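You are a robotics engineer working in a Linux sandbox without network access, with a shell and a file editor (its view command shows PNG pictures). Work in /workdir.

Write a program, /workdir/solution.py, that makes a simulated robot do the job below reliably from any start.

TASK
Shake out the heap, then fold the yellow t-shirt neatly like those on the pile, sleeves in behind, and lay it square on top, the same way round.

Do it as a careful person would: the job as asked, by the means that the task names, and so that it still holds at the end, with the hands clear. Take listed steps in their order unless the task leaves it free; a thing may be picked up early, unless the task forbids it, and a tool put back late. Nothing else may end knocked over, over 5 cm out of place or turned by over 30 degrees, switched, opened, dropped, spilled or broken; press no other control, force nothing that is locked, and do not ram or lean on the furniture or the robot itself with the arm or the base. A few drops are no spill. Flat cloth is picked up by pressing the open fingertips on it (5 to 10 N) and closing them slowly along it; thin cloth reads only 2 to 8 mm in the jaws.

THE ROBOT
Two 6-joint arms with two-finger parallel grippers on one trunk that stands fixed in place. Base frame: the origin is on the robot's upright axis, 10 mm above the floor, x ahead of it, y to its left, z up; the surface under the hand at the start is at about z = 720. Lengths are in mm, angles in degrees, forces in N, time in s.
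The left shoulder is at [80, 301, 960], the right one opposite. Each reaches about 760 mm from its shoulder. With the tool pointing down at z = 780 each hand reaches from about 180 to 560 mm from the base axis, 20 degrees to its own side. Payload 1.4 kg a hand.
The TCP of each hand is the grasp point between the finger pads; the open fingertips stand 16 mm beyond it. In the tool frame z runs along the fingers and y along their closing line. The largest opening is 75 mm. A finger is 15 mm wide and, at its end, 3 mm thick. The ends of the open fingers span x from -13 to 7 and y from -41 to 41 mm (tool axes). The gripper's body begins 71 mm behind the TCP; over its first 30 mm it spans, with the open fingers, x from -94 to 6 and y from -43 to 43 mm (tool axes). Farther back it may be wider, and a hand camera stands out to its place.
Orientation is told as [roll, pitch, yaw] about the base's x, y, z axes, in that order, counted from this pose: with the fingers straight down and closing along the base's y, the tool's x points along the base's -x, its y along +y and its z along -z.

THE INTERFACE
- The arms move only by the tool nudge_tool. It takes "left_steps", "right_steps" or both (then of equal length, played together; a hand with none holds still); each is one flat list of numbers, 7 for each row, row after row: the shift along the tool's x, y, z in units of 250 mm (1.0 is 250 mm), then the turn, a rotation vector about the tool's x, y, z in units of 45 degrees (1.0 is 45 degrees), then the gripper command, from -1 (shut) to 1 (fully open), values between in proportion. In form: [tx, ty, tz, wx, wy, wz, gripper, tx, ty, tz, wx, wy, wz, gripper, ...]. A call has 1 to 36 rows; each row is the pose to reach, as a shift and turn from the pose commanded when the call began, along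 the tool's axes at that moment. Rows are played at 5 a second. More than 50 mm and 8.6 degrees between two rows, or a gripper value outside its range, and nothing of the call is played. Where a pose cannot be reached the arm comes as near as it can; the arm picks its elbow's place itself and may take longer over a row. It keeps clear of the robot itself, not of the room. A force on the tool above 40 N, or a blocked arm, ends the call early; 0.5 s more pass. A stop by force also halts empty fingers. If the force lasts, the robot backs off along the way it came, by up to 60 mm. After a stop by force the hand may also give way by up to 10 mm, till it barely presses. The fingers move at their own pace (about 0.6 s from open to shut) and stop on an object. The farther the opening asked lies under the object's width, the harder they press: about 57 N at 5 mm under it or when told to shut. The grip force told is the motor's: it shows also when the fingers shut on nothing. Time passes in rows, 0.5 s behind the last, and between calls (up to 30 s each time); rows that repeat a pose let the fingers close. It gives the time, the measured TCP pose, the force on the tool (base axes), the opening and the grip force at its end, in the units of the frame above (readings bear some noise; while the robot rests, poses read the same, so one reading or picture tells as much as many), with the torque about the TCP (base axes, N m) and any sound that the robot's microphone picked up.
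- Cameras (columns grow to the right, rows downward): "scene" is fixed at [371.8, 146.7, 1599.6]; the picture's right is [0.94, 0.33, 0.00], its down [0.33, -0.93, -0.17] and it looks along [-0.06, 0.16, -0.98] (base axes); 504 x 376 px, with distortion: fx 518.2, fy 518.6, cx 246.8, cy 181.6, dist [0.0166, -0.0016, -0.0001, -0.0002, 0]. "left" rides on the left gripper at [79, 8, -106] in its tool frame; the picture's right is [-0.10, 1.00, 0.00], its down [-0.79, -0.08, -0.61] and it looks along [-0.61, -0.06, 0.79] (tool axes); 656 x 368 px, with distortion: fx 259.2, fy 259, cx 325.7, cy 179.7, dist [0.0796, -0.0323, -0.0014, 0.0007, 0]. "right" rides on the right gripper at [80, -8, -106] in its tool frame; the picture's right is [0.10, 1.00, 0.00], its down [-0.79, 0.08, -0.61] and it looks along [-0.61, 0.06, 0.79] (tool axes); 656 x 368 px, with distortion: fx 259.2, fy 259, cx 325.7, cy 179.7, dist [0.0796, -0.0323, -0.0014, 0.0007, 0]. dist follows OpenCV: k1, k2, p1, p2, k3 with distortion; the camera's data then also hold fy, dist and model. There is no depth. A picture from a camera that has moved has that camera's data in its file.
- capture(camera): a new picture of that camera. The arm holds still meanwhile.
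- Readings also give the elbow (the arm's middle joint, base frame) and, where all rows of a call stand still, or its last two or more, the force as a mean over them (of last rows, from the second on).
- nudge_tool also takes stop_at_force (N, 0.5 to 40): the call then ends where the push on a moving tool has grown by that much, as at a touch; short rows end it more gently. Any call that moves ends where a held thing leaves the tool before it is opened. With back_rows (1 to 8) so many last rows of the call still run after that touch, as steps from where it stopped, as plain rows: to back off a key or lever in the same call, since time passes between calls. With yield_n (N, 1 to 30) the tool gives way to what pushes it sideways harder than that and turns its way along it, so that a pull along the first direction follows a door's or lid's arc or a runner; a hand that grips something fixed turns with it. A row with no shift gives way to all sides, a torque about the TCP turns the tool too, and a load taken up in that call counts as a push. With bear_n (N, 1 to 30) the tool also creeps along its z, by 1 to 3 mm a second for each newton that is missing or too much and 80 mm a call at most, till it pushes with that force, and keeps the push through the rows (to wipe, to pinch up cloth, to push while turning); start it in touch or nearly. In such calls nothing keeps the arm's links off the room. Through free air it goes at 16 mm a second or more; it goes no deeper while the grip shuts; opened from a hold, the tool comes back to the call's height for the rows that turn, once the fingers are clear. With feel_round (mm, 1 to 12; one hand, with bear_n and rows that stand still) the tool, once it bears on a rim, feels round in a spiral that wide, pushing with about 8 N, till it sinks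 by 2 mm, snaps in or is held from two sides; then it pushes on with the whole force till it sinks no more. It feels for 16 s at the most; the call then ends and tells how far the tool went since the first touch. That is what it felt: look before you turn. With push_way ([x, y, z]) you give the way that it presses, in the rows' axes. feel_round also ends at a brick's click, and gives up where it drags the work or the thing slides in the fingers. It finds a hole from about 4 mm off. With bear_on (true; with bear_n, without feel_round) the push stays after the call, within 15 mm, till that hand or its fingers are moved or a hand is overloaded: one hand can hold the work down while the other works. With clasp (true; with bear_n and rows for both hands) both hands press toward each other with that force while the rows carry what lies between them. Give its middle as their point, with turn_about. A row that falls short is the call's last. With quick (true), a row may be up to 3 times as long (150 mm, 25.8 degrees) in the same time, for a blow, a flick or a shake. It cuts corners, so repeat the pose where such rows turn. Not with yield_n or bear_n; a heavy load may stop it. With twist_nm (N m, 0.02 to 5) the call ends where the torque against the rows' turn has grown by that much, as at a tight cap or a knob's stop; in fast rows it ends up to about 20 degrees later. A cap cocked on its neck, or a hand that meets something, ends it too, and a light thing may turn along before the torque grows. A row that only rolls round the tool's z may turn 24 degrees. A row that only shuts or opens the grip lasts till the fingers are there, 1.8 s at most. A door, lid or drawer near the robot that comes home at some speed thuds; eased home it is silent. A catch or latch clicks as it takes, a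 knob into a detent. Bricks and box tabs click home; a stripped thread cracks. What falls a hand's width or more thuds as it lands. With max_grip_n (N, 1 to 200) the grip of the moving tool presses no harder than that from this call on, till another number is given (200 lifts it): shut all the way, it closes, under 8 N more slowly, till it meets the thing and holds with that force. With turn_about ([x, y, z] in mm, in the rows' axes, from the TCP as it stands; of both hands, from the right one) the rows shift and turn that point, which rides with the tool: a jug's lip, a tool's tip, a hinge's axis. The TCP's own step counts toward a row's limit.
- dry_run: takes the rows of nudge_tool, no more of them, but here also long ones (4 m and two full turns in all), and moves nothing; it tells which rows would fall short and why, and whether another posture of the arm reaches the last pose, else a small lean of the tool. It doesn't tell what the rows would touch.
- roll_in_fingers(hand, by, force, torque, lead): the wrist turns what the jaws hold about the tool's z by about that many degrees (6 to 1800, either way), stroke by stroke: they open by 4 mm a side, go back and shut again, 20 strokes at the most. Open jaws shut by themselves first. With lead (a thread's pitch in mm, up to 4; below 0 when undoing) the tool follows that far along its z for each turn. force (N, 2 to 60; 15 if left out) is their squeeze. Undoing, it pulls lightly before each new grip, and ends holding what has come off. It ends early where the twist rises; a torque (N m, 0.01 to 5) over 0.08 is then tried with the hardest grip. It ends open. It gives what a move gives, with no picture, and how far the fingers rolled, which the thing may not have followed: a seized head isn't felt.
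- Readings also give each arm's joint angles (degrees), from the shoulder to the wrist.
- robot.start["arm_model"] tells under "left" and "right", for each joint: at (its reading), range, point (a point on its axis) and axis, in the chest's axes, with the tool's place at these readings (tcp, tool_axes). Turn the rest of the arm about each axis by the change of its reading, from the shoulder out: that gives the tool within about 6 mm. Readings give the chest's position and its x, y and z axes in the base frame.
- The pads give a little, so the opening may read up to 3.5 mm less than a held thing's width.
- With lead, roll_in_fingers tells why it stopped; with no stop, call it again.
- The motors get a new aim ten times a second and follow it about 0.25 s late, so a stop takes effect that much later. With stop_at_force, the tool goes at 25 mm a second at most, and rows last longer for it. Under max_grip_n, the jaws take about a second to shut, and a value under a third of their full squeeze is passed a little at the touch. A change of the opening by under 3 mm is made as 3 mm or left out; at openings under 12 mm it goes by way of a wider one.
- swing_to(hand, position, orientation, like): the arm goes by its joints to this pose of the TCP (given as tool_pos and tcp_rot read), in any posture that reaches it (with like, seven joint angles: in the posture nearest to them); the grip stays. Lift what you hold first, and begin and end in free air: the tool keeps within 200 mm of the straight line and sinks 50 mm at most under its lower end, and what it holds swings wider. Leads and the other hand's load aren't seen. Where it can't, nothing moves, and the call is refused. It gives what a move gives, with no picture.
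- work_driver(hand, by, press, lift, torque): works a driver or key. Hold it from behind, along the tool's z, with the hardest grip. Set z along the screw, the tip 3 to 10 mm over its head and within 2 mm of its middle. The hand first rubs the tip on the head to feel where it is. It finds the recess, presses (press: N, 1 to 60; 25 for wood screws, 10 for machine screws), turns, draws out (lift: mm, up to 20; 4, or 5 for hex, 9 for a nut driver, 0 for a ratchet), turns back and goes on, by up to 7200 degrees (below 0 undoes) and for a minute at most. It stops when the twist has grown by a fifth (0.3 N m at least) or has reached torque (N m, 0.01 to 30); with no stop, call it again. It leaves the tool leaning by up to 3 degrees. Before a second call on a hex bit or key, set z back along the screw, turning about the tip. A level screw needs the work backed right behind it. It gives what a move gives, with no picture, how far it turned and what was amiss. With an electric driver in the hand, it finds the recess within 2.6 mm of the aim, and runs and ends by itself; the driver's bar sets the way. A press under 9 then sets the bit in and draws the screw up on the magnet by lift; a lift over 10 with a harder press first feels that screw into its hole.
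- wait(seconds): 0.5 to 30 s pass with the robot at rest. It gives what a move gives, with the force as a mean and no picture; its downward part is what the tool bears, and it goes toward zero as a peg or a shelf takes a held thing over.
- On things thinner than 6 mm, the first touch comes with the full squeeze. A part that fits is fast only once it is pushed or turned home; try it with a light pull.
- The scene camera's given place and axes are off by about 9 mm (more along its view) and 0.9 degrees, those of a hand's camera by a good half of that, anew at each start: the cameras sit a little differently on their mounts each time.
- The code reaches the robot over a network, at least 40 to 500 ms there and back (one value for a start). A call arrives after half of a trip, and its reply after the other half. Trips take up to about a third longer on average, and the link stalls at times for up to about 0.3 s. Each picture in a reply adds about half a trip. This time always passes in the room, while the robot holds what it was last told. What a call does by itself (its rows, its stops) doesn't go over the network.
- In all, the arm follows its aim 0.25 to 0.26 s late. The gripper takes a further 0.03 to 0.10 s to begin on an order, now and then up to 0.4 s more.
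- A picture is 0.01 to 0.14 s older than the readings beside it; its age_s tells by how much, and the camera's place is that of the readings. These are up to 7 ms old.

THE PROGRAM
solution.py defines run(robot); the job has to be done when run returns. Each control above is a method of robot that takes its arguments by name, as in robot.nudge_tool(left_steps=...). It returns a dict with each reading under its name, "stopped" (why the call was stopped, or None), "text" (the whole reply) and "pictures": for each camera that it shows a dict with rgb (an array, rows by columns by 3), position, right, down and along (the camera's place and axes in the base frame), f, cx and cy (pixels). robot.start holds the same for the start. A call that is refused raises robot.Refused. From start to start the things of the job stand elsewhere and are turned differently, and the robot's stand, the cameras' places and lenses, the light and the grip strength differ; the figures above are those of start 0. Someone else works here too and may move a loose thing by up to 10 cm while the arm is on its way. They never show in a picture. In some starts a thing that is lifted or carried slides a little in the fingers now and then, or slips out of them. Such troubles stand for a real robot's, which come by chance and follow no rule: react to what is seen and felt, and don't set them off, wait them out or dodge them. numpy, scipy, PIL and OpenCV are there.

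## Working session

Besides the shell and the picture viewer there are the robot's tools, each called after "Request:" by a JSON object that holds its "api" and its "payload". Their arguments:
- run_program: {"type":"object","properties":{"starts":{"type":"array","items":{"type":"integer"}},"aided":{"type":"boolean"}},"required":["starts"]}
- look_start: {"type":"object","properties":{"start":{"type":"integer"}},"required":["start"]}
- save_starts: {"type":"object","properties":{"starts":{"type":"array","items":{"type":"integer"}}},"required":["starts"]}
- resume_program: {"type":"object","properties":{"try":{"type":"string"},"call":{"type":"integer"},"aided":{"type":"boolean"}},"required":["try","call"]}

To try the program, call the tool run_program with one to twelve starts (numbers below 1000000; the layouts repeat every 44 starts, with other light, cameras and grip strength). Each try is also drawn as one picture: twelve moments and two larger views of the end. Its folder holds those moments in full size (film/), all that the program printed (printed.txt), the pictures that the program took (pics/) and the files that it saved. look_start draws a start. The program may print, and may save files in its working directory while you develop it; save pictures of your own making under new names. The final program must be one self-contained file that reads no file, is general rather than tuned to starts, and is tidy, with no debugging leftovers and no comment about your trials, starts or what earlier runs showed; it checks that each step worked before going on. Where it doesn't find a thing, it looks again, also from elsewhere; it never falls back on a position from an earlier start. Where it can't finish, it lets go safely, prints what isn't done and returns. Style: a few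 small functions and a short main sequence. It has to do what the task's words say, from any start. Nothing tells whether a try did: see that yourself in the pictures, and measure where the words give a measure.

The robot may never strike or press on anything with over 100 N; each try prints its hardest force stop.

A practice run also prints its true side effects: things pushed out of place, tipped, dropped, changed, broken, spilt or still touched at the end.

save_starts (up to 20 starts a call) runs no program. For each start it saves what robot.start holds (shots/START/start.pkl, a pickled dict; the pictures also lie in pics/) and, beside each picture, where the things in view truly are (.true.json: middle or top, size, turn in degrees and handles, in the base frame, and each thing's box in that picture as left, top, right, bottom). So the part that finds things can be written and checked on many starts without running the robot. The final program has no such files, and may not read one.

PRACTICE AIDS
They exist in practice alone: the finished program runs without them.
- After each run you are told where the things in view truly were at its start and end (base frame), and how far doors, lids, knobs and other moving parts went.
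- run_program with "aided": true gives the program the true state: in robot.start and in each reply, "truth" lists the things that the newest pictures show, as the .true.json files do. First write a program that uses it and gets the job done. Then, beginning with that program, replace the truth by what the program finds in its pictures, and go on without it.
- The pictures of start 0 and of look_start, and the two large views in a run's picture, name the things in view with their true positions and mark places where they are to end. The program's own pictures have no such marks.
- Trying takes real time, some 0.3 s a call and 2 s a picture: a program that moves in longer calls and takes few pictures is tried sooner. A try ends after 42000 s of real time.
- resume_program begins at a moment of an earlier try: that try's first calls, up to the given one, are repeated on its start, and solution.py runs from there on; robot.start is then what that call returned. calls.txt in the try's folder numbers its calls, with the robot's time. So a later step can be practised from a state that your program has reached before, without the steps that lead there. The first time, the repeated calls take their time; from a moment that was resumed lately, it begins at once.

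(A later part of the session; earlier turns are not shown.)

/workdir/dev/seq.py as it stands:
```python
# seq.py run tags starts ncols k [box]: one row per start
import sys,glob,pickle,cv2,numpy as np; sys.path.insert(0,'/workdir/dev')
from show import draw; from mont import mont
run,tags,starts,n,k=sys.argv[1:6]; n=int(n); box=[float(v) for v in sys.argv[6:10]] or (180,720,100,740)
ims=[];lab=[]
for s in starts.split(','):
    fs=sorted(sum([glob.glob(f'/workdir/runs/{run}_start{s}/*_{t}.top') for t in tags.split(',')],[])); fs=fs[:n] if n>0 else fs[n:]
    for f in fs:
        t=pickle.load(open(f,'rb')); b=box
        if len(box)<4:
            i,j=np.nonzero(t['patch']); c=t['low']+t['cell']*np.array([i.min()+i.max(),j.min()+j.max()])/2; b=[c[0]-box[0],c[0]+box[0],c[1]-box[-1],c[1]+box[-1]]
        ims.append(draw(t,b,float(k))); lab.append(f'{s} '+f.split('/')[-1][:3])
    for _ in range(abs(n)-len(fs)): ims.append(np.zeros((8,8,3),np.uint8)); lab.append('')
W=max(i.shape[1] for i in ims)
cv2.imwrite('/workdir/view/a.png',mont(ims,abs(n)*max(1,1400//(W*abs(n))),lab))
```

```bash
cd /workdir; python3 dev/seq.py 059 spread 0,2,3,4,7,8,11,12,13,16,17,18 -4 3.7; grep -E "afresh|Failed:|Error|END" runs/059_*/log.txt | cut -c14-130
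```

```text
t0/log.txt:<run_path>.Failed: the shirt could not be spread out
t11/log.txt:<run_path>.Failed: the shirt could not be spread out
t12/log.txt:<run_path>.Failed: the shirt could not be spread out
t13/log.txt:starting afresh: [515. 266.] is out of the right hand's reach
t13/log.txt:starting afresh: stopped in row 2 (left hand): the arm was blocked (hand on the other arm); the commanded
t13/log.txt:<run_path>.Failed: the shirt could not be spread out
t16/log.txt:END [7.9 6.8] -1 [10.  10.8]
t17/log.txt:starting afresh: left hand out of reach, approached as far as the arm can
t17/log.txt:starting afresh: left hand out of reach, approached as far as the arm can
t17/log.txt:<run_path>.Failed: the shirt could not be spread out
t18/log.txt:starting afresh: [515. 266.] is out of the right hand's reach
t18/log.txt:<run_path>.Failed: [515. 266.] is out of the right hand's reach
t18/log.txt:<run_path>.Failed: stopped in row 17 (right hand): the held thing left the tool; the commanded pose is no
t2/log.txt:<run_path>.Failed: the cloth was not caught
t3/log.txt:starting afresh: left hand out of reach, approached as far as the arm can
t3/log.txt:<run_path>.Failed: the shirt could not be spread out
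t4/log.txt:starting afresh: left hand out of reach, approached as far as the arm can
t4/log.txt:<run_path>.Failed: the shirt could not be spread out
t7/log.txt:<run_path>.Failed: the shirt could not be spread out
t8/log.txt:starting afresh: [513. 266.] is out of the right hand's reach
t8/log.txt:starting afresh: stopped in row 5 (left hand): the arm was blocked (arm near the other arm); the commanded
t8/log.txt:<run_path>.Failed: stopped in row 5 (left hand): the arm was blocked (arm near the other arm); the command
t8/log.txt:<run_path>.Failed: left hand out of reach, approached as far as the arm can
```

View /workdir/view/a.png

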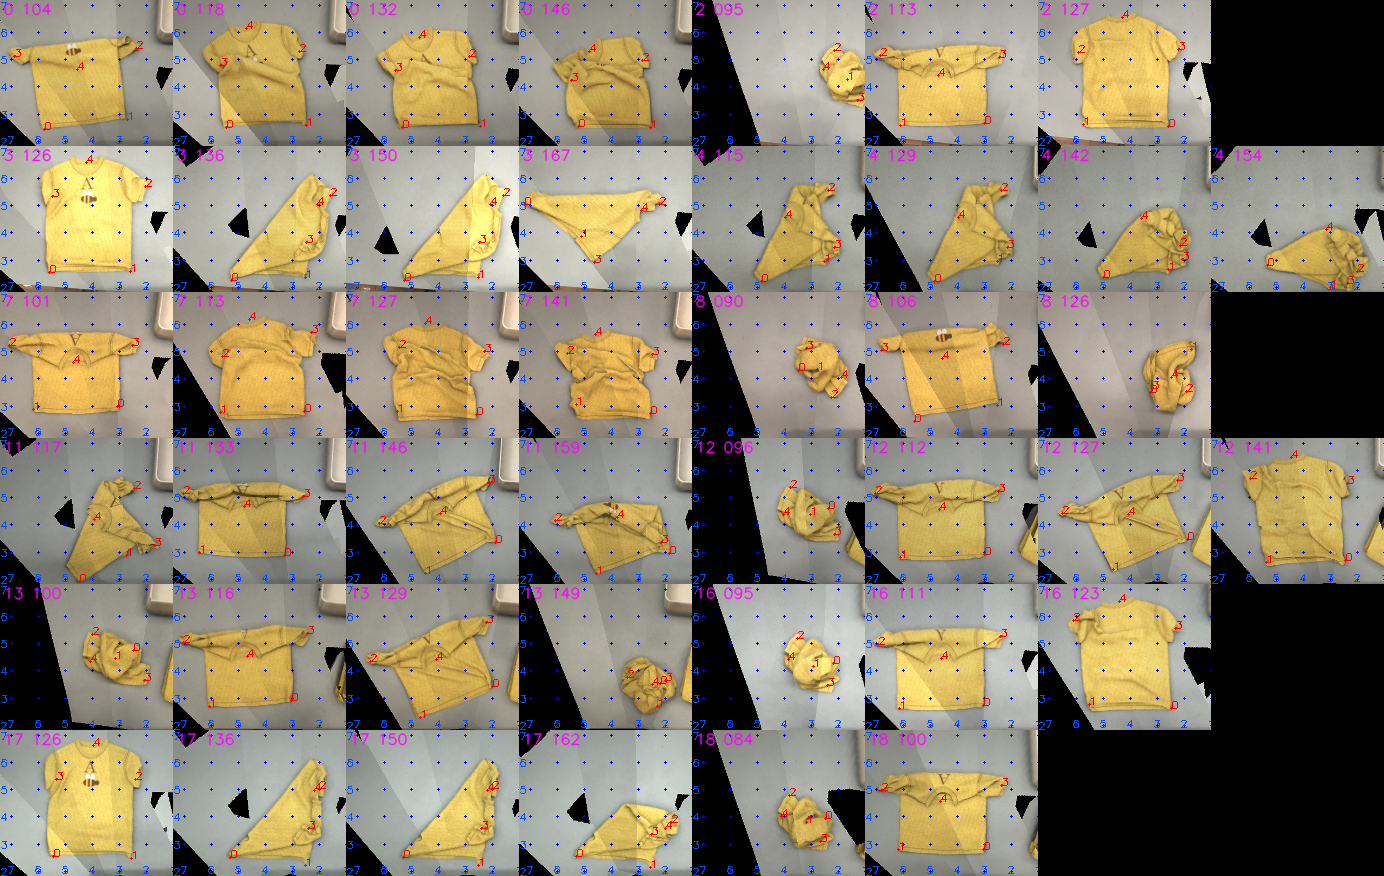

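```bash
cd /workdir && wc -l src/* dev/*.py dev/*.sh
```

```text
  121 src/a_geometry.py
  129 src/b_vision.py
  145 src/c_rig.py
  143 src/d_calibrate.py
  157 src/e_spread.py
  133 src/f_fold.py
   26 dev/cal2.py
   25 dev/cal3.py
   47 dev/calfit.py
   32 dev/chain.py
   51 dev/colfit.py
   31 dev/fake.py
   62 dev/hooks.py
  170 dev/lib.py
   22 dev/main.py
   19 dev/mont.py
   15 dev/seq.py
   33 dev/show.py
   16 dev/src.py
   18 dev/tops.py
   10 dev/tp.py
   11 dev/truth.py
    8 dev/tv.py
   21 dev/vis.py
    2 dev/l2.sh
    3 dev/last.sh
    2 dev/mk.sh
    2 dev/mk2.sh
    4 dev/show.sh
 1458 total
```

```bash
cd /workdir && cat src/a_geometry.py src/b_vision.py
```

```text
"""Shake out a heaped t-shirt, fold it with the sleeves behind and lay it on the pile."""
from contextlib import suppress
from itertools import product

import cv2
import numpy as np
from scipy import ndimage
from scipy.optimize import least_squares
from scipy.spatial.transform import Rotation

LEFT, RIGHT = HANDS = ("left", "right")
ARM_BASE = {LEFT: np.array([60.0, 300.0]), RIGHT: np.array([60.0, -300.0])}
SHOULDER_OUT, SHOULDER_Z, UPPER_ARM, FOREARM, WRIST_LINK = 20.0, 960.0, 264.0, 252.2, 74.0
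JOINT_MIN = np.array([-130, -80, 19, -70, -80, -113])
JOINT_MAX = np.array([130, 110, 156, 98, 80, 113])
TIP = np.array([-3.0, 0.0, 16.0])  # fingertips from the TCP, tool axes
WRIST = np.array([-41.0, 0.0, -182.3])  # wrist from the fingertips
LENS = np.array([82.0, 0.0, -122.0])  # hand camera from the fingertips
MOTOR = np.array([-72.0, 0.0, -110.0])  # the far end of the gripper's body
TRUNK = np.array([197, 520, 895])  # camera and motor have to stay beyond one of these
DOWN = np.diag([-1.0, 1.0, -1.0])
OPEN = 75.0
FINGER_HALF = 10.0
EVASIONS = np.array(sorted(product(range(-30, 31, 3), range(-50, 61)), key=lambda e: np.hypot(*e)))  # of yaw and lean
JOINT_STIFFNESS = np.array([80e3, 80e3, 40e3])  # shoulder, elbow, wrist: N mm per radian
# How far off the readings may be: the six joints, the arm's base, the camera's turn and its shift.
LIKELY_ERROR = np.array([0.3, 0.6, 0.5, 3, 3, 3, 12, 12, 4, 0.4, 0.4, 0.4, 5, 5, 6])
JOINTS, BASE, LENS_TURN, LENS_SHIFT = slice(0, 6), slice(6, 9), slice(9, 12), slice(12, 15)
PARK = {LEFT: dict(at=(230, 640), h=220, yaw=60, lean=10), RIGHT: dict(at=(290, -480), h=240, yaw=0, lean=10)}
READY = {LEFT: dict(at=(400, 420), h=200, yaw=10, lean=10, roll=0, spin=0),
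         RIGHT: dict(at=(240, 40), h=200, yaw=62, lean=15, roll=0, spin=0)}
WORK_MIDDLE = np.array([440.0, 380.0])
HANDOVER = np.array([355.0, 205.0])  # where both hands can pick up cloth
# Half the outline of the spread shirt: along it from the hem, and across from its middle line.
HALF_SHIRT = np.array([(0, 157), (242, 157), (237, 198), (315, 235), (388, 133), (425, 57), (412, 0)], float)
SHIRT_LENGTH = HALF_SHIRT[:, 0].max()
PRINT_SHARE = 0.165
TRAIL = 180.0  # a folded shirt that is towed follows like a trailer of this length
BITE = 28.0  # how far inside an edge the jaws meet


class Failed(Exception):
    """A step did not work."""


def persist(tries, step, *args):
    """Repeat a step until it works, but only so often."""
    for _ in range(tries - 1):
        try:
            return step(*args)
        except Failed as failure:
            print("trying again:", failure)
    return step(*args)


# ---------------------------------------------------------------- geometry

def heading(degrees):
    return np.array([np.cos(np.radians(degrees)), np.sin(np.radians(degrees))])


def bearing(vector):
    return float(np.degrees(np.arctan2(vector[1], vector[0])))


def wrap(degrees):
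    return (degrees + 180) % 360 - 180


def length(vector):
    return np.linalg.norm(vector, axis=-1)


def tool_axes(yaw, lean, roll=0.0, spin=0.0):
    """Fingers down and turned by yaw; their tips then point ahead by lean and to the left by roll, and spin."""
    angles = np.stack(np.broadcast_arrays(yaw, -np.asarray(lean), roll), -1)
    spun = Rotation.from_euler("z", spin, degrees=True).as_matrix()
    return Rotation.from_euler("ZYX", angles, degrees=True).as_matrix() @ spun @ DOWN


def joints_for(hand, tip, axes):
    """The arm's joint angles for a pose of the fingertips."""
    wrist = tip + axes @ WRIST
    away = wrist[..., :2] - ARM_BASE[hand]
    swing = np.arctan2(away[..., 1], away[..., 0])
    cos, sin = np.cos(swing)[..., None], np.sin(swing)[..., None]
    out = cos * axes[..., 0, :] + sin * axes[..., 1, :]
    across = cos * axes[..., 1, :] - sin * axes[..., 0, :]
    pitch = np.arctan2(out[..., 2], -axes[..., 2, 2])
    r = length(away) - SHOULDER_OUT - WRIST_LINK * np.sin(pitch)
    z = wrist[..., 2] - SHOULDER_Z + WRIST_LINK * np.cos(pitch)
    elbow = np.arccos(np.clip((r * r + z * z - UPPER_ARM ** 2 - FOREARM ** 2) / (2 * UPPER_ARM * FOREARM), -1, 1))
    shoulder = np.arctan2(r, z) - np.arctan2(FOREARM * np.sin(elbow), UPPER_ARM + FOREARM * np.cos(elbow))
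    return np.degrees(np.stack([swing, shoulder, elbow, np.pi - pitch - shoulder - elbow,
                                np.arcsin(np.clip(across[..., 2], -1, 1)),
                                np.arctan2(-across[..., 0], across[..., 1])], -1))


def pose_for(hand, joints):
    """The pose of the fingertips at these joint angles."""
    swing, shoulder, elbow, nod, tilt, spin = joints
    pitch = 180 - shoulder - elbow - nod
    z, r = UPPER_ARM * heading(shoulder) + FOREARM * heading(shoulder + elbow) + WRIST_LINK * heading(180 - pitch)
    axes = tool_axes(swing, pitch, tilt, spin)
    wrist = np.append(ARM_BASE[hand] + (SHOULDER_OUT + r) * heading(swing), SHOULDER_Z + z)
    return wrist - axes @ WRIST, axes


def steps_between(hand, start, end, step, turn):
    """In how many even steps the joints get from start to end, if the tool may only move and turn so far in each."""
    for count in range(1, 200):
        tips, axes = map(np.array, zip(*[pose_for(hand, joints[:6]) for joints in np.linspace(start, end, count + 1)]))
        turns = Rotation.from_matrix(axes[1:] @ axes[:-1].transpose(0, 2, 1)).magnitude()
        if length(np.diff(tips - axes @ TIP, axis=0)).max() < step and turns.max() < np.radians(turn):
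            break
    return count


def within_range(joints):
    return ((joints > JOINT_MIN) & (joints < JOINT_MAX)).all(-1)


# ---------------------------------------------------------------- pictures

def project(picture, place, axes, points):
    """Pixels of points, for a camera at that place with those axes; far outside where out of view."""
    local = (points - place) @ axes
    depth = np.maximum(local[..., 2], 1e-3)
    x, y = local[..., 0] / depth, local[..., 1] / depth
    k1, k2, p1, p2, k3 = picture["dist"]
    r = np.minimum(x * x + y * y, 2.6)
    scale = 1 + k1 * r + k2 * r * r + k3 * r ** 3
    x, y = np.clip(x, -3, 3), np.clip(y, -3, 3)
    return np.stack([picture["f"] * (x * scale + 2 * p1 * x * y + p2 * (r + 2 * x * x)) + picture["cx"],
                     picture["fy"] * (y * scale + 2 * p2 * x * y + p1 * (r + 2 * y * y)) + picture["cy"]], -1)


def clear_of_gripper(picture, tip, axes):
    """Which pixels of a hand camera its own open gripper leaves free."""
    finger = np.array([(-13, 33, 6), (15, 33, 6), (15, 46, 6), (-13, 46, 6),
                       (15, 30, -66), (15, 68, -66), (-60, 30, -76), (-60, 90, -76)])
    body = np.array([(x, y, -84) for x in (16, -90) for y in (-66, 66)])
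    free = np.ones(picture["rgb"].shape[:2], np.uint8)
    for part in (finger, finger * [1, -1, 1], body):
        pixels = project(picture, picture["place"], picture["axes"], tip + part @ axes.T)
        cv2.fillConvexPoly(free, cv2.convexHull(pixels.astype(np.int32)), 0)
    return free


class TopView:
    """A level plane as seen from above, pieced together from pictures."""

    def __init__(self, pictures, z, low=(120, -480), high=(920, 920), cell=2.0):
        self.low, self.cell = np.array(low, float), cell
        self.xy = np.stack(np.meshgrid(*[np.arange(a, b, cell) for a, b in zip(low, high)], indexing="ij"), -1)
        points = np.dstack([self.xy, np.full(self.xy.shape[:2], z)])
        self.rgb = np.zeros(points.shape, np.float32)
        slant = np.full(points.shape[:2], np.inf)
        for picture in pictures:
            pixels = project(picture, picture["place"], picture["axes"], points).astype(np.float32)
            own = length(self.xy - picture["place"][:2]) / (picture["place"][2] - z)
            better = (cv2.remap(picture["free"], pixels, None, cv2.INTER_NEAREST) > 0) & (own < np.minimum(slant, 1.6))
            self.rgb[better] = cv2.remap(picture["rgb"], pixels, None, cv2.INTER_LINEAR,
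                                         borderMode=cv2.BORDER_REPLICATE)[better]
            slant[better] = own[better]
        self.seen = np.isfinite(slant)
        red, green, blue = cv2.split(cv2.GaussianBlur(self.rgb, (0, 0), 1.5 / cell))
        yellow = (np.minimum(red, green) - blue > 0.26 * (red + 12)) & (green - blue > 0.5 * (red - blue))
        self.cloth = ndimage.binary_opening(ndimage.binary_fill_holes(yellow & self.seen), iterations=2)

    def garments(self, ignore=None):
        """The yellow patches, largest first, leaving out what a box covers."""
        labels, count = ndimage.label(self.cloth & ~ignore.covers(self.xy, 25) if ignore else self.cloth)
        patches = [labels == k for k in range(1, count + 1)]
        return sorted((p for p in patches if p.sum() * self.cell ** 2 > 8000), key=np.sum, reverse=True)

    def printed(self, patch):
        """Where a patch has the most of both browner and paler marks than plain cloth, and their share there."""
        red, green, blue = cv2.split(cv2.GaussianBlur(self.rgb, (0, 0), 1 / self.cell) + 8)
        browner = green / red < 0.9 * np.median((green / red)[patch])
        paler = blue / green > 0.25 + np.median((blue / green)[patch])
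        inner = ndimage.binary_erosion(ndimage.binary_closing(patch, iterations=10), iterations=2)
        share = np.minimum(*[cv2.GaussianBlur(np.float32(marks & inner), (0, 0), 12 / self.cell) for marks in (browner, paler)])
        return self.xy[np.unravel_index(share.argmax(), share.shape)], share.max()


class Box:
    """A rectangle on the table: u runs along it from its middle, v to the left."""

    def __init__(self, middle, direction, size=(0, 0)):
        self.middle, self.direction, self.size = np.asarray(middle, float), direction, np.asarray(size, float)
        self.axes = np.array([heading(direction), heading(direction + 90)])

    def at(self, u, v):
        return self.middle + u * self.axes[0] + v * self.axes[1]

    def local(self, points):
        return (points - self.middle) @ self.axes.T

    def covers(self, points, margin=0):
        return (abs(self.local(points)) < self.size / 2 + margin).all(-1)


class Garment:
    """A yellow patch in a top view."""

    def __init__(self, view, patch):
        self.view, self.patch = view, patch
        self.points = view.xy[patch]
        self.area = patch.sum() * view.cell ** 2
        contour = max(cv2.findContours(patch.astype(np.uint8), cv2.RETR_EXTERNAL, cv2.CHAIN_APPROX_NONE)[0], key=len)
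        self.outline = view.xy[contour[:, 0, 1], contour[:, 0, 0]]
        self.depth = ndimage.distance_transform_edt(patch)[patch] * view.cell
        self.mark, share = view.printed(patch)
        self.face_up = share > PRINT_SHARE

    def farthest(self, direction, inside=0, among=True):
        """The point farthest in a direction among those that lie so far inside the outline."""
        points = self.points[(self.depth >= inside) & among]
        if not len(points):
            raise Failed("there is no cloth where it should be")
        return points[np.argmax(points @ heading(direction))]

    def box(self, roughly):
        """The rectangle whose sides follow the outline best, pointing roughly in this direction."""
        def misfit(x):
            return (abs(Box(x[:2], x[2]).local(self.outline)) - x[3:] / 2).max(-1)

        turns = roughly + np.arange(-45, 46, 3)
        spans = [np.ptp(Box((0, 0), turn).local(self.outline), axis=0) for turn in turns]
        best = np.argmin(np.prod(spans, -1))
        x = least_squares(misfit, [*self.points.mean(0), turns[best], *spans[best]], loss="soft_l1", f_scale=3).x
        return Box(x[:2], x[2], x[3:])

    def fit(self, half_shape, guess, among=True):
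        """The place of a symmetrical shape that fits the outline best, and their overlap."""
        shape = np.vstack([half_shape, half_shape[::-1] * [1, -1]]).astype(np.float32)

        def inside_by(x, points):
            return np.array([cv2.pointPolygonTest(shape, tuple(p), True) for p in Box(x[:2], x[2]).local(points)])

        outline = self.outline[among & (np.arange(len(self.outline)) % 3 == 0)]
        x = least_squares(inside_by, [*guess.middle, guess.direction], args=(outline,), loss="cauchy", f_scale=6,
                          jac=lambda x, p: np.transpose([inside_by(x + d, p) - inside_by(x - d, p) for d in np.eye(3) / 2])).x
        shared = self.area * np.mean(inside_by(x, self.points[::7]) > 0)
        return Box(x[:2], x[2]), shared / (self.area + cv2.contourArea(shape) - shared)

    def as_spread(self):
        """Where the hem's middle is if the shirt lies spread, and how well that fits."""
        return self.fit(HALF_SHIRT, Box(self.points.mean(0) - [SHIRT_LENGTH / 2, 0], 0))
```

```bash
cd /workdir && cat src/c_rig.py src/d_calibrate.py
```

```text
# ---------------------------------------------------------------- the robot

class Rig:
    """Both arms and their cameras, with the errors of their readings taken out.

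    A hand's state is: at (x, y), h (of its lowest point over the table), yaw, lean, roll, spin, grip (opening) and press (N).
    """

    def __init__(self, robot):
        self.robot, self.reading = robot, robot.start
        self.table = 730.0
        self.error = {hand: np.zeros(len(LIKELY_ERROR)) for hand in HANDS}
        self.state, self.command, self.mount = {hand: dict(grip=OPEN) for hand in HANDS}, {}, {}
        for hand in HANDS:
            tip, axes = self.read_pose(hand)
            picture = robot.start["pictures"][hand]
            lens = np.stack([picture[k] for k in ("right", "down", "along")], -1)
            self.mount[hand] = axes.T @ (picture["position"] - tip), axes.T @ lens
        self.take_bearings()
        self.read_state()

    def read_pose(self, hand):
        axes = Rotation.from_euler("xyz", self.reading[hand + "_tcp_rot"], degrees=True).as_matrix() @ DOWN
        return self.reading[hand + "_tool_pos"] + axes @ TIP, axes

    def true_pose(self, hand):
        tip, axes = pose_for(hand, joints_for(hand, *self.read_pose(hand)) + self.error[hand][JOINTS])
        return tip + self.error[hand][BASE], axes

    def read_state(self):
        for hand in HANDS:
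            tip, axes = self.true_pose(hand)
            yaw, pitch, roll = Rotation.from_matrix(axes @ DOWN).as_euler("ZYX", degrees=True)
            self.state[hand] = dict(at=tip[:2], h=tip[2] - self.table, yaw=yaw, lean=-pitch, roll=roll, spin=0,
                                    grip=self.state[hand]["grip"], press=0)

    def take_bearings(self):
        """Make the poses now read the commanded ones."""
        for hand in HANDS:
            self.command[hand] = self.read_pose(hand)
            with suppress(self.robot.Refused):
                self.robot.swing_to(hand=hand, position=list(self.reading[hand + "_tool_pos"]),
                                    orientation=list(self.reading[hand + "_tcp_rot"]),
                                    like=list(self.reading[hand + "_joint angles"]))

    def aim(self, hand, state):
        """The joint angles to command for a state, turning and leaning the hand where it must; or None."""
        error, spin = self.error[hand], 0
        tip = np.append(state["at"], self.table + state["h"]) - error[BASE]
        for _ in range(3):
            wrist = (joints_for(hand, tip, tool_axes(state["yaw"], state["lean"], state["roll"], spin)) - error[JOINTS])[5]
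            spin += np.clip(state["spin"] - spin, JOINT_MIN[5] + 3 - wrist, JOINT_MAX[5] - 3 - wrist)
        options = tool_axes(state["yaw"] + EVASIONS[:, 0], state["lean"] + EVASIONS[:, 1], state["roll"], spin)
        tips = tip + np.outer(abs(options[:, 2, :2]) @ [FINGER_HALF, state["grip"] / 2], [0, 0, 1])
        joints = joints_for(hand, tips, options) - error[JOINTS]
        usable = within_range(joints)
        for part in (tips + options @ LENS, tips + options @ MOTOR):
            usable &= (abs(part) > TRUNK).any(-1) & (part[:, 2] > self.table + 38)
        if not usable.any():
            return None
        joints = joints[usable.argmax()]
        links = [SHOULDER_OUT, UPPER_ARM * heading(joints[1])[1], FOREARM * heading(joints[1] + joints[2])[1]]
        levers = length(state["at"] - ARM_BASE[hand]) - np.cumsum(links)
        joints[1:4] += np.degrees(state["press"] * levers / JOINT_STIFFNESS)
        return joints

    def way_to(self, hand, start, goal, count):
        """Evenly spaced joint angles and openings from one state to another: straight if possible."""
        states = [{key: value + (goal[key] - value) * k / count for key, value in start.items()} for k in range(1, count + 1)]
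        aims = {k: joints for k, state in enumerate(states, 1) if (joints := self.aim(hand, state)) is not None}
        if count not in aims:
            raise Failed(f"{np.round(goal['at'])} is out of the {hand} hand's reach")
        return [np.append(aims[min(n for n in aims if n >= k)], state["grip"]) for k, state in enumerate(states, 1)]

    def move(self, ways, quick=False, step=None):
        """Take each hand through its list of waypoints; a waypoint names what changes. Quick moves go by the joints."""
        step, turn = step or (110 if quick else 45), 24 if quick else 8
        state = dict(self.state)
        rows = {hand: [np.append(joints_for(hand, *self.command[hand]), state[hand]["grip"])] for hand in ways}
        for points in zip(*ways.values()):
            goals = {hand: {key: np.asarray(point.get(key, value), float) for key, value in state[hand].items()}
                     for hand, point in zip(ways, points)}
            count = max(point.get("rows", 1) for point in points)
            for hand in () if quick else ways:
                count = max(count, steps_between(hand, rows[hand][-1], *self.way_to(hand, state[hand], goals[hand], 1), step, turn))
            for aims in zip(*[self.way_to(hand, state[hand], goals[hand], count) for hand in ways]):
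                parts = max(steps_between(hand, rows[hand][-1], aim, max(step, 48), turn) for hand, aim in zip(ways, aims))
                for hand, aim in zip(ways, aims):
                    rows[hand] += list(np.linspace(rows[hand][-1], aim, parts + 1)[1:])
            state.update(goals)
        self.state = state
        for first in range(1, len(rows[hand]), 36):
            self.play({hand: [(*pose_for(hand, row[:6]), row[6]) for row in rows[hand][first:first + 36]] for hand in ways}, quick)

    def play(self, rows, quick):
        steps = {}
        for hand, poses in rows.items():
            tip0, axes0 = self.command[hand]
            steps[hand + "_steps"] = [float(value) for tip, axes, grip in poses for value in (
                *axes0.T @ (tip - axes @ TIP - tip0 + axes0 @ TIP) / 250,
                *Rotation.from_matrix(axes0.T @ axes).as_rotvec(degrees=True) / 45,
                np.clip(2 * grip / OPEN - 1, -1, 1))]
            self.command[hand] = poses[-1][:2]
        try:
            self.reading = self.robot.nudge_tool(quick=quick, **steps)
            trouble = self.reading["stopped"] or next((key for key in self.reading if "out of reach" in key), None)
        except self.robot.Refused as refusal:
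            trouble = str(refusal)
        if trouble:
            short = max(length(self.read_pose(hand)[0] - self.command[hand][0]) for hand in rows)
            self.take_bearings()
            if self.reading.get("stopped") or short > 20:
                self.read_state()
                raise Failed(trouble)

    def camera(self, picture, error):
        """The true place and axes of the camera that took a picture."""
        offset, lens = self.mount[picture["hand"]]
        tip, axes = pose_for(picture["hand"], picture["joints"] + error[JOINTS])
        turn = Rotation.from_rotvec(error[LENS_TURN], degrees=True).as_matrix()
        return tip + error[BASE] + axes @ (offset + error[LENS_SHIFT]), axes @ turn @ lens

    def look(self, hand, **where):
        """Take a picture with a hand's camera from a waypoint."""
        self.move({hand: [{"grip": OPEN, "roll": 0, "spin": 0, "press": 0, **where}, {}]}, quick=True)
        return self.picture(hand)

    def picture(self, hand):
        picture = dict(self.robot.capture(camera=hand)["pictures"][hand], hand=hand)
        picture.update(place=picture["position"], axes=np.stack([picture[k] for k in ("right", "down", "along")], -1))
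        offset, lens = self.mount[hand]
        axes = picture["axes"] @ lens.T
        tip = picture["place"] - axes @ offset
        picture.update(joints=joints_for(hand, tip, axes), free=clear_of_gripper(picture, tip, axes))
        picture["place"], picture["axes"] = self.camera(picture, self.error[hand])
        return picture

    def park(self, *hands):
        self.move({hand: [dict(h=max(self.state[hand]["h"], 160), press=0), dict(PARK[hand], roll=0, spin=0, grip=OPEN)]
                   for hand in hands}, quick=True)

    def holds(self, hand, least=0.7):
        return self.reading[hand + "_gripper_width"] > least


# ---------------------------------------------------------------- getting to know the place

def find_print(rig):
    """Where the print of the pile's top shirt is."""
    pictures = []
    for y, yaw in ((-20, 0), (-200, 0), (-120, -30), (60, 10)):
        pictures.append(rig.look(RIGHT, at=(275, y), h=250, yaw=yaw, lean=-5))
        view = TopView(pictures[-1:], rig.table + 40)
        for patch in view.garments():
            spot, strength = view.printed(patch)
            print('patch', patch.sum() * 4, spot, strength)  # DEV
            if strength > PRINT_SHARE and view.seen[length(view.xy - spot) < 45].all():
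                return np.append(spot, rig.table + 40), pictures[-1]
    raise Failed("the pile is not to be seen")


def viewpoints(rig, hand, mark):
    """Widely differing waypoints from which a hand's camera sees the mark."""
    options = np.array(list(product(range(-100, 101, 10), range(-20, 41, 10), range(-30, 31, 15),
                                    range(-36, 37, 12), (240, 300, 360))), float)
    turn, lean, roll, aside, distance = options.T
    yaw = bearing(mark[:2] - ARM_BASE[hand]) + turn
    axes = tool_axes(yaw, lean, roll)
    ray = np.stack(np.broadcast_arrays(-0.36, np.tan(np.radians(aside)), 1), -1)
    lens = mark - np.einsum("nij,nj->ni", axes, ray * (distance / length(ray))[:, None])
    tip = lens - axes @ LENS
    usable = (within_range(joints_for(hand, tip, axes)) & within_range(joints_for(hand, tip + [0, 0, FINGER_HALF], axes))
              & (tip[:, 0] > 235) & (lens[:, 0] > 210) & (tip[:, 2] > mark[2] + 110) & (lens[:, 2] > mark[2] + 0.65 * distance))
    for wish_turn, wish in product((-90, 0, 90), ((-20, 0, -36, 240), (30, 0, -36, 360), (30, 0, 36, 240), (-20, 0, 36, 360))):
        k = np.argmin(length((options - [wish_turn, *wish]) / [10, 15, 40, 12, 80]) + 1e3 * ~usable)
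        yield dict(at=tip[k, :2], h=tip[k, 2] - rig.table, yaw=yaw[k], lean=lean[k], roll=roll[k])


def sight(picture, pattern, mark):
    """The pixel at which a picture shows the pattern that lies near the mark, or None."""
    view = TopView([picture], mark[2], mark[:2] - 120, mark[:2] + 120, 1.0)
    if not view.cloth.any():
        return None
    view.rgb[~view.seen] = np.median(view.rgb[view.cloth], 0)
    match = cv2.matchTemplate(view.rgb, pattern, cv2.TM_CCOEFF_NORMED)
    middle = view.xy[np.unravel_index(match.argmax(), match.shape)] + (np.array(pattern.shape[:2]) - 1) / 2
    if match.max() < 0.7 or not view.seen[length(view.xy - middle) < 18].all():
        return None
    return project(picture, picture["place"], picture["axes"], np.append(middle, mark[2]))


def calibrate(rig):
    """Find the errors of joints and camera mounts by watching the pile's print from many sides."""
    rig.park(LEFT)
    mark, picture = find_print(rig)
    pattern = TopView([picture], mark[2], mark[:2] - 30, mark[:2] + 30.5, 1.0).rgb
    sightings = []
    for hand in (RIGHT, LEFT):
        pictures = [rig.look(hand, **where) for where in viewpoints(rig, hand, mark)]
        found = [(picture, pixel) for picture in pictures if (pixel := sight(picture, pattern, mark)) is not None]
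        rig.park(hand)
        print(hand, 'found', len(found))  # DEV
        if len(found) < 7:
            raise Failed("the pile's print was lost from view")
        sightings += found

    def misfit(x):
        errors = dict(zip(HANDS, np.split(x[3:], 2)))
        off = [project(picture, *rig.camera(picture, errors[picture["hand"]]), mark + x[:3]) - pixel for picture, pixel in sightings]
        return np.concatenate([np.ravel(off) / 0.7, x[3:] / np.tile(LIKELY_ERROR, 2)])

    fit = least_squares(misfit, np.zeros(3 + 2 * len(LIKELY_ERROR)), loss="soft_l1", f_scale=2)
    print('fit', np.abs(fit.fun[:-30]).mean().round(2), *np.split(fit.x[3:], 2), mark + fit.x[:3])  # DEV
    if np.abs(fit.fun[:2 * len(sightings)]).mean() > 2:
        raise Failed("the pile did not lie still")
    rig.error = dict(zip(HANDS, np.split(fit.x[3:], 2)))
    rig.read_state()
    return mark + fit.x[:3]


def touch(rig, hand, spot, above):
    """The height at which the fingertips, coming down from above, meet the table."""
    over = dict(at=spot, yaw=bearing(spot - ARM_BASE[hand]), lean=0, roll=0, grip=35, h=170)
    rig.move({hand: [over, dict(h=above + 15)]}, quick=True)
    for h in np.arange(above, above - 120, -7.0):
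        rig.move({hand: [dict(h=h)]})
        tip, axes = rig.true_pose(hand)
        reached = tip[2] - FINGER_HALF * abs(axes[2, 0]) - rig.table
        if reached - h > 13:
            rig.move({hand: [dict(h=170)]}, quick=True)
            return reached
    raise Failed("the table was not found")


def look_down(rig, hand, direction):
    """A picture, from high up, of the band of table that runs in this direction from the arm's base."""
    side = -1 if hand == LEFT else 1
    turn = dict(yaw=direction + 85 * side, lean=-16, roll=-28 * side)
    tip = np.append(ARM_BASE[hand] + 345 * heading(direction), 453) - tool_axes(**turn) @ LENS
    return rig.look(hand, at=tip[:2], h=tip[2], **turn)


def survey(rig, hand, near, height, ignore=None):
    """The garment nearest to a point, looked at from above until all of its outline has been seen."""
    first = bearing(near - ARM_BASE[hand])
    directions = [d for d in first + 18 * np.array([0.5, -0.5, 1.5, -1.5, 2.5, -2.5, 3.5, -3.5, 4.5, -4.5]) if abs(d) < 64]
    pictures = [look_down(rig, hand, directions.pop(0))]
    while directions:
        pictures.append(look_down(rig, hand, directions.pop(0)))
        view = TopView(pictures, rig.table + height)
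        patches = view.garments(ignore)
        if patches:
            patch = min(patches, key=lambda p: length(view.xy[p] - near).min())
            hidden = view.xy[ndimage.binary_dilation(patch, iterations=5) & ~view.seen & (view.xy[..., 0] > TRUNK[0])]
            if len(hidden) < 10:
                return Garment(view, patch)
            directions.sort(key=lambda d: abs(d - bearing(hidden[0] - ARM_BASE[hand])))
    raise Failed("the garment could not be seen whole")


def find_pile(rig, near, height):
    """The top shirt of the pile as a box that points toward its collar."""
    pile = survey(rig, RIGHT, near, height)
    return pile.box(bearing(pile.points.mean(0) - pile.mark))


def bare_spot(wish, shirt, pile):
    """The spot nearest to the wished one where nothing lies on the table."""
    spots = np.array(list(product(range(250, 460, 10), range(0, 650, 10))), float)
    free = (length(spots[:, None] - shirt.points[::20]).min(1) > 55) & ~pile.covers(spots, 70)
    return spots[np.argmin(length(spots - wish) + 1e4 * ~free)]


def prepare(rig):
    """Calibrate the arms, feel for the table, and find the pile and the heap."""
    mark = persist(3, calibrate, rig)
    pile = find_pile(rig, mark[:2], mark[2] - rig.table - 8)
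    rig.park(RIGHT)
    heap = survey(rig, LEFT, WORK_MIDDLE, 4, pile)
    table = touch(rig, LEFT, bare_spot((430, 550), heap, pile), mark[2] - rig.table - 20)
    rig.park(LEFT)
    rig.error[RIGHT][BASE][2] += table - touch(rig, RIGHT, bare_spot((260, 220), heap, pile), table + 14)
    rig.table += table
    rig.read_state()
    rig.park(RIGHT)
    return pile, mark[2] - rig.table
```

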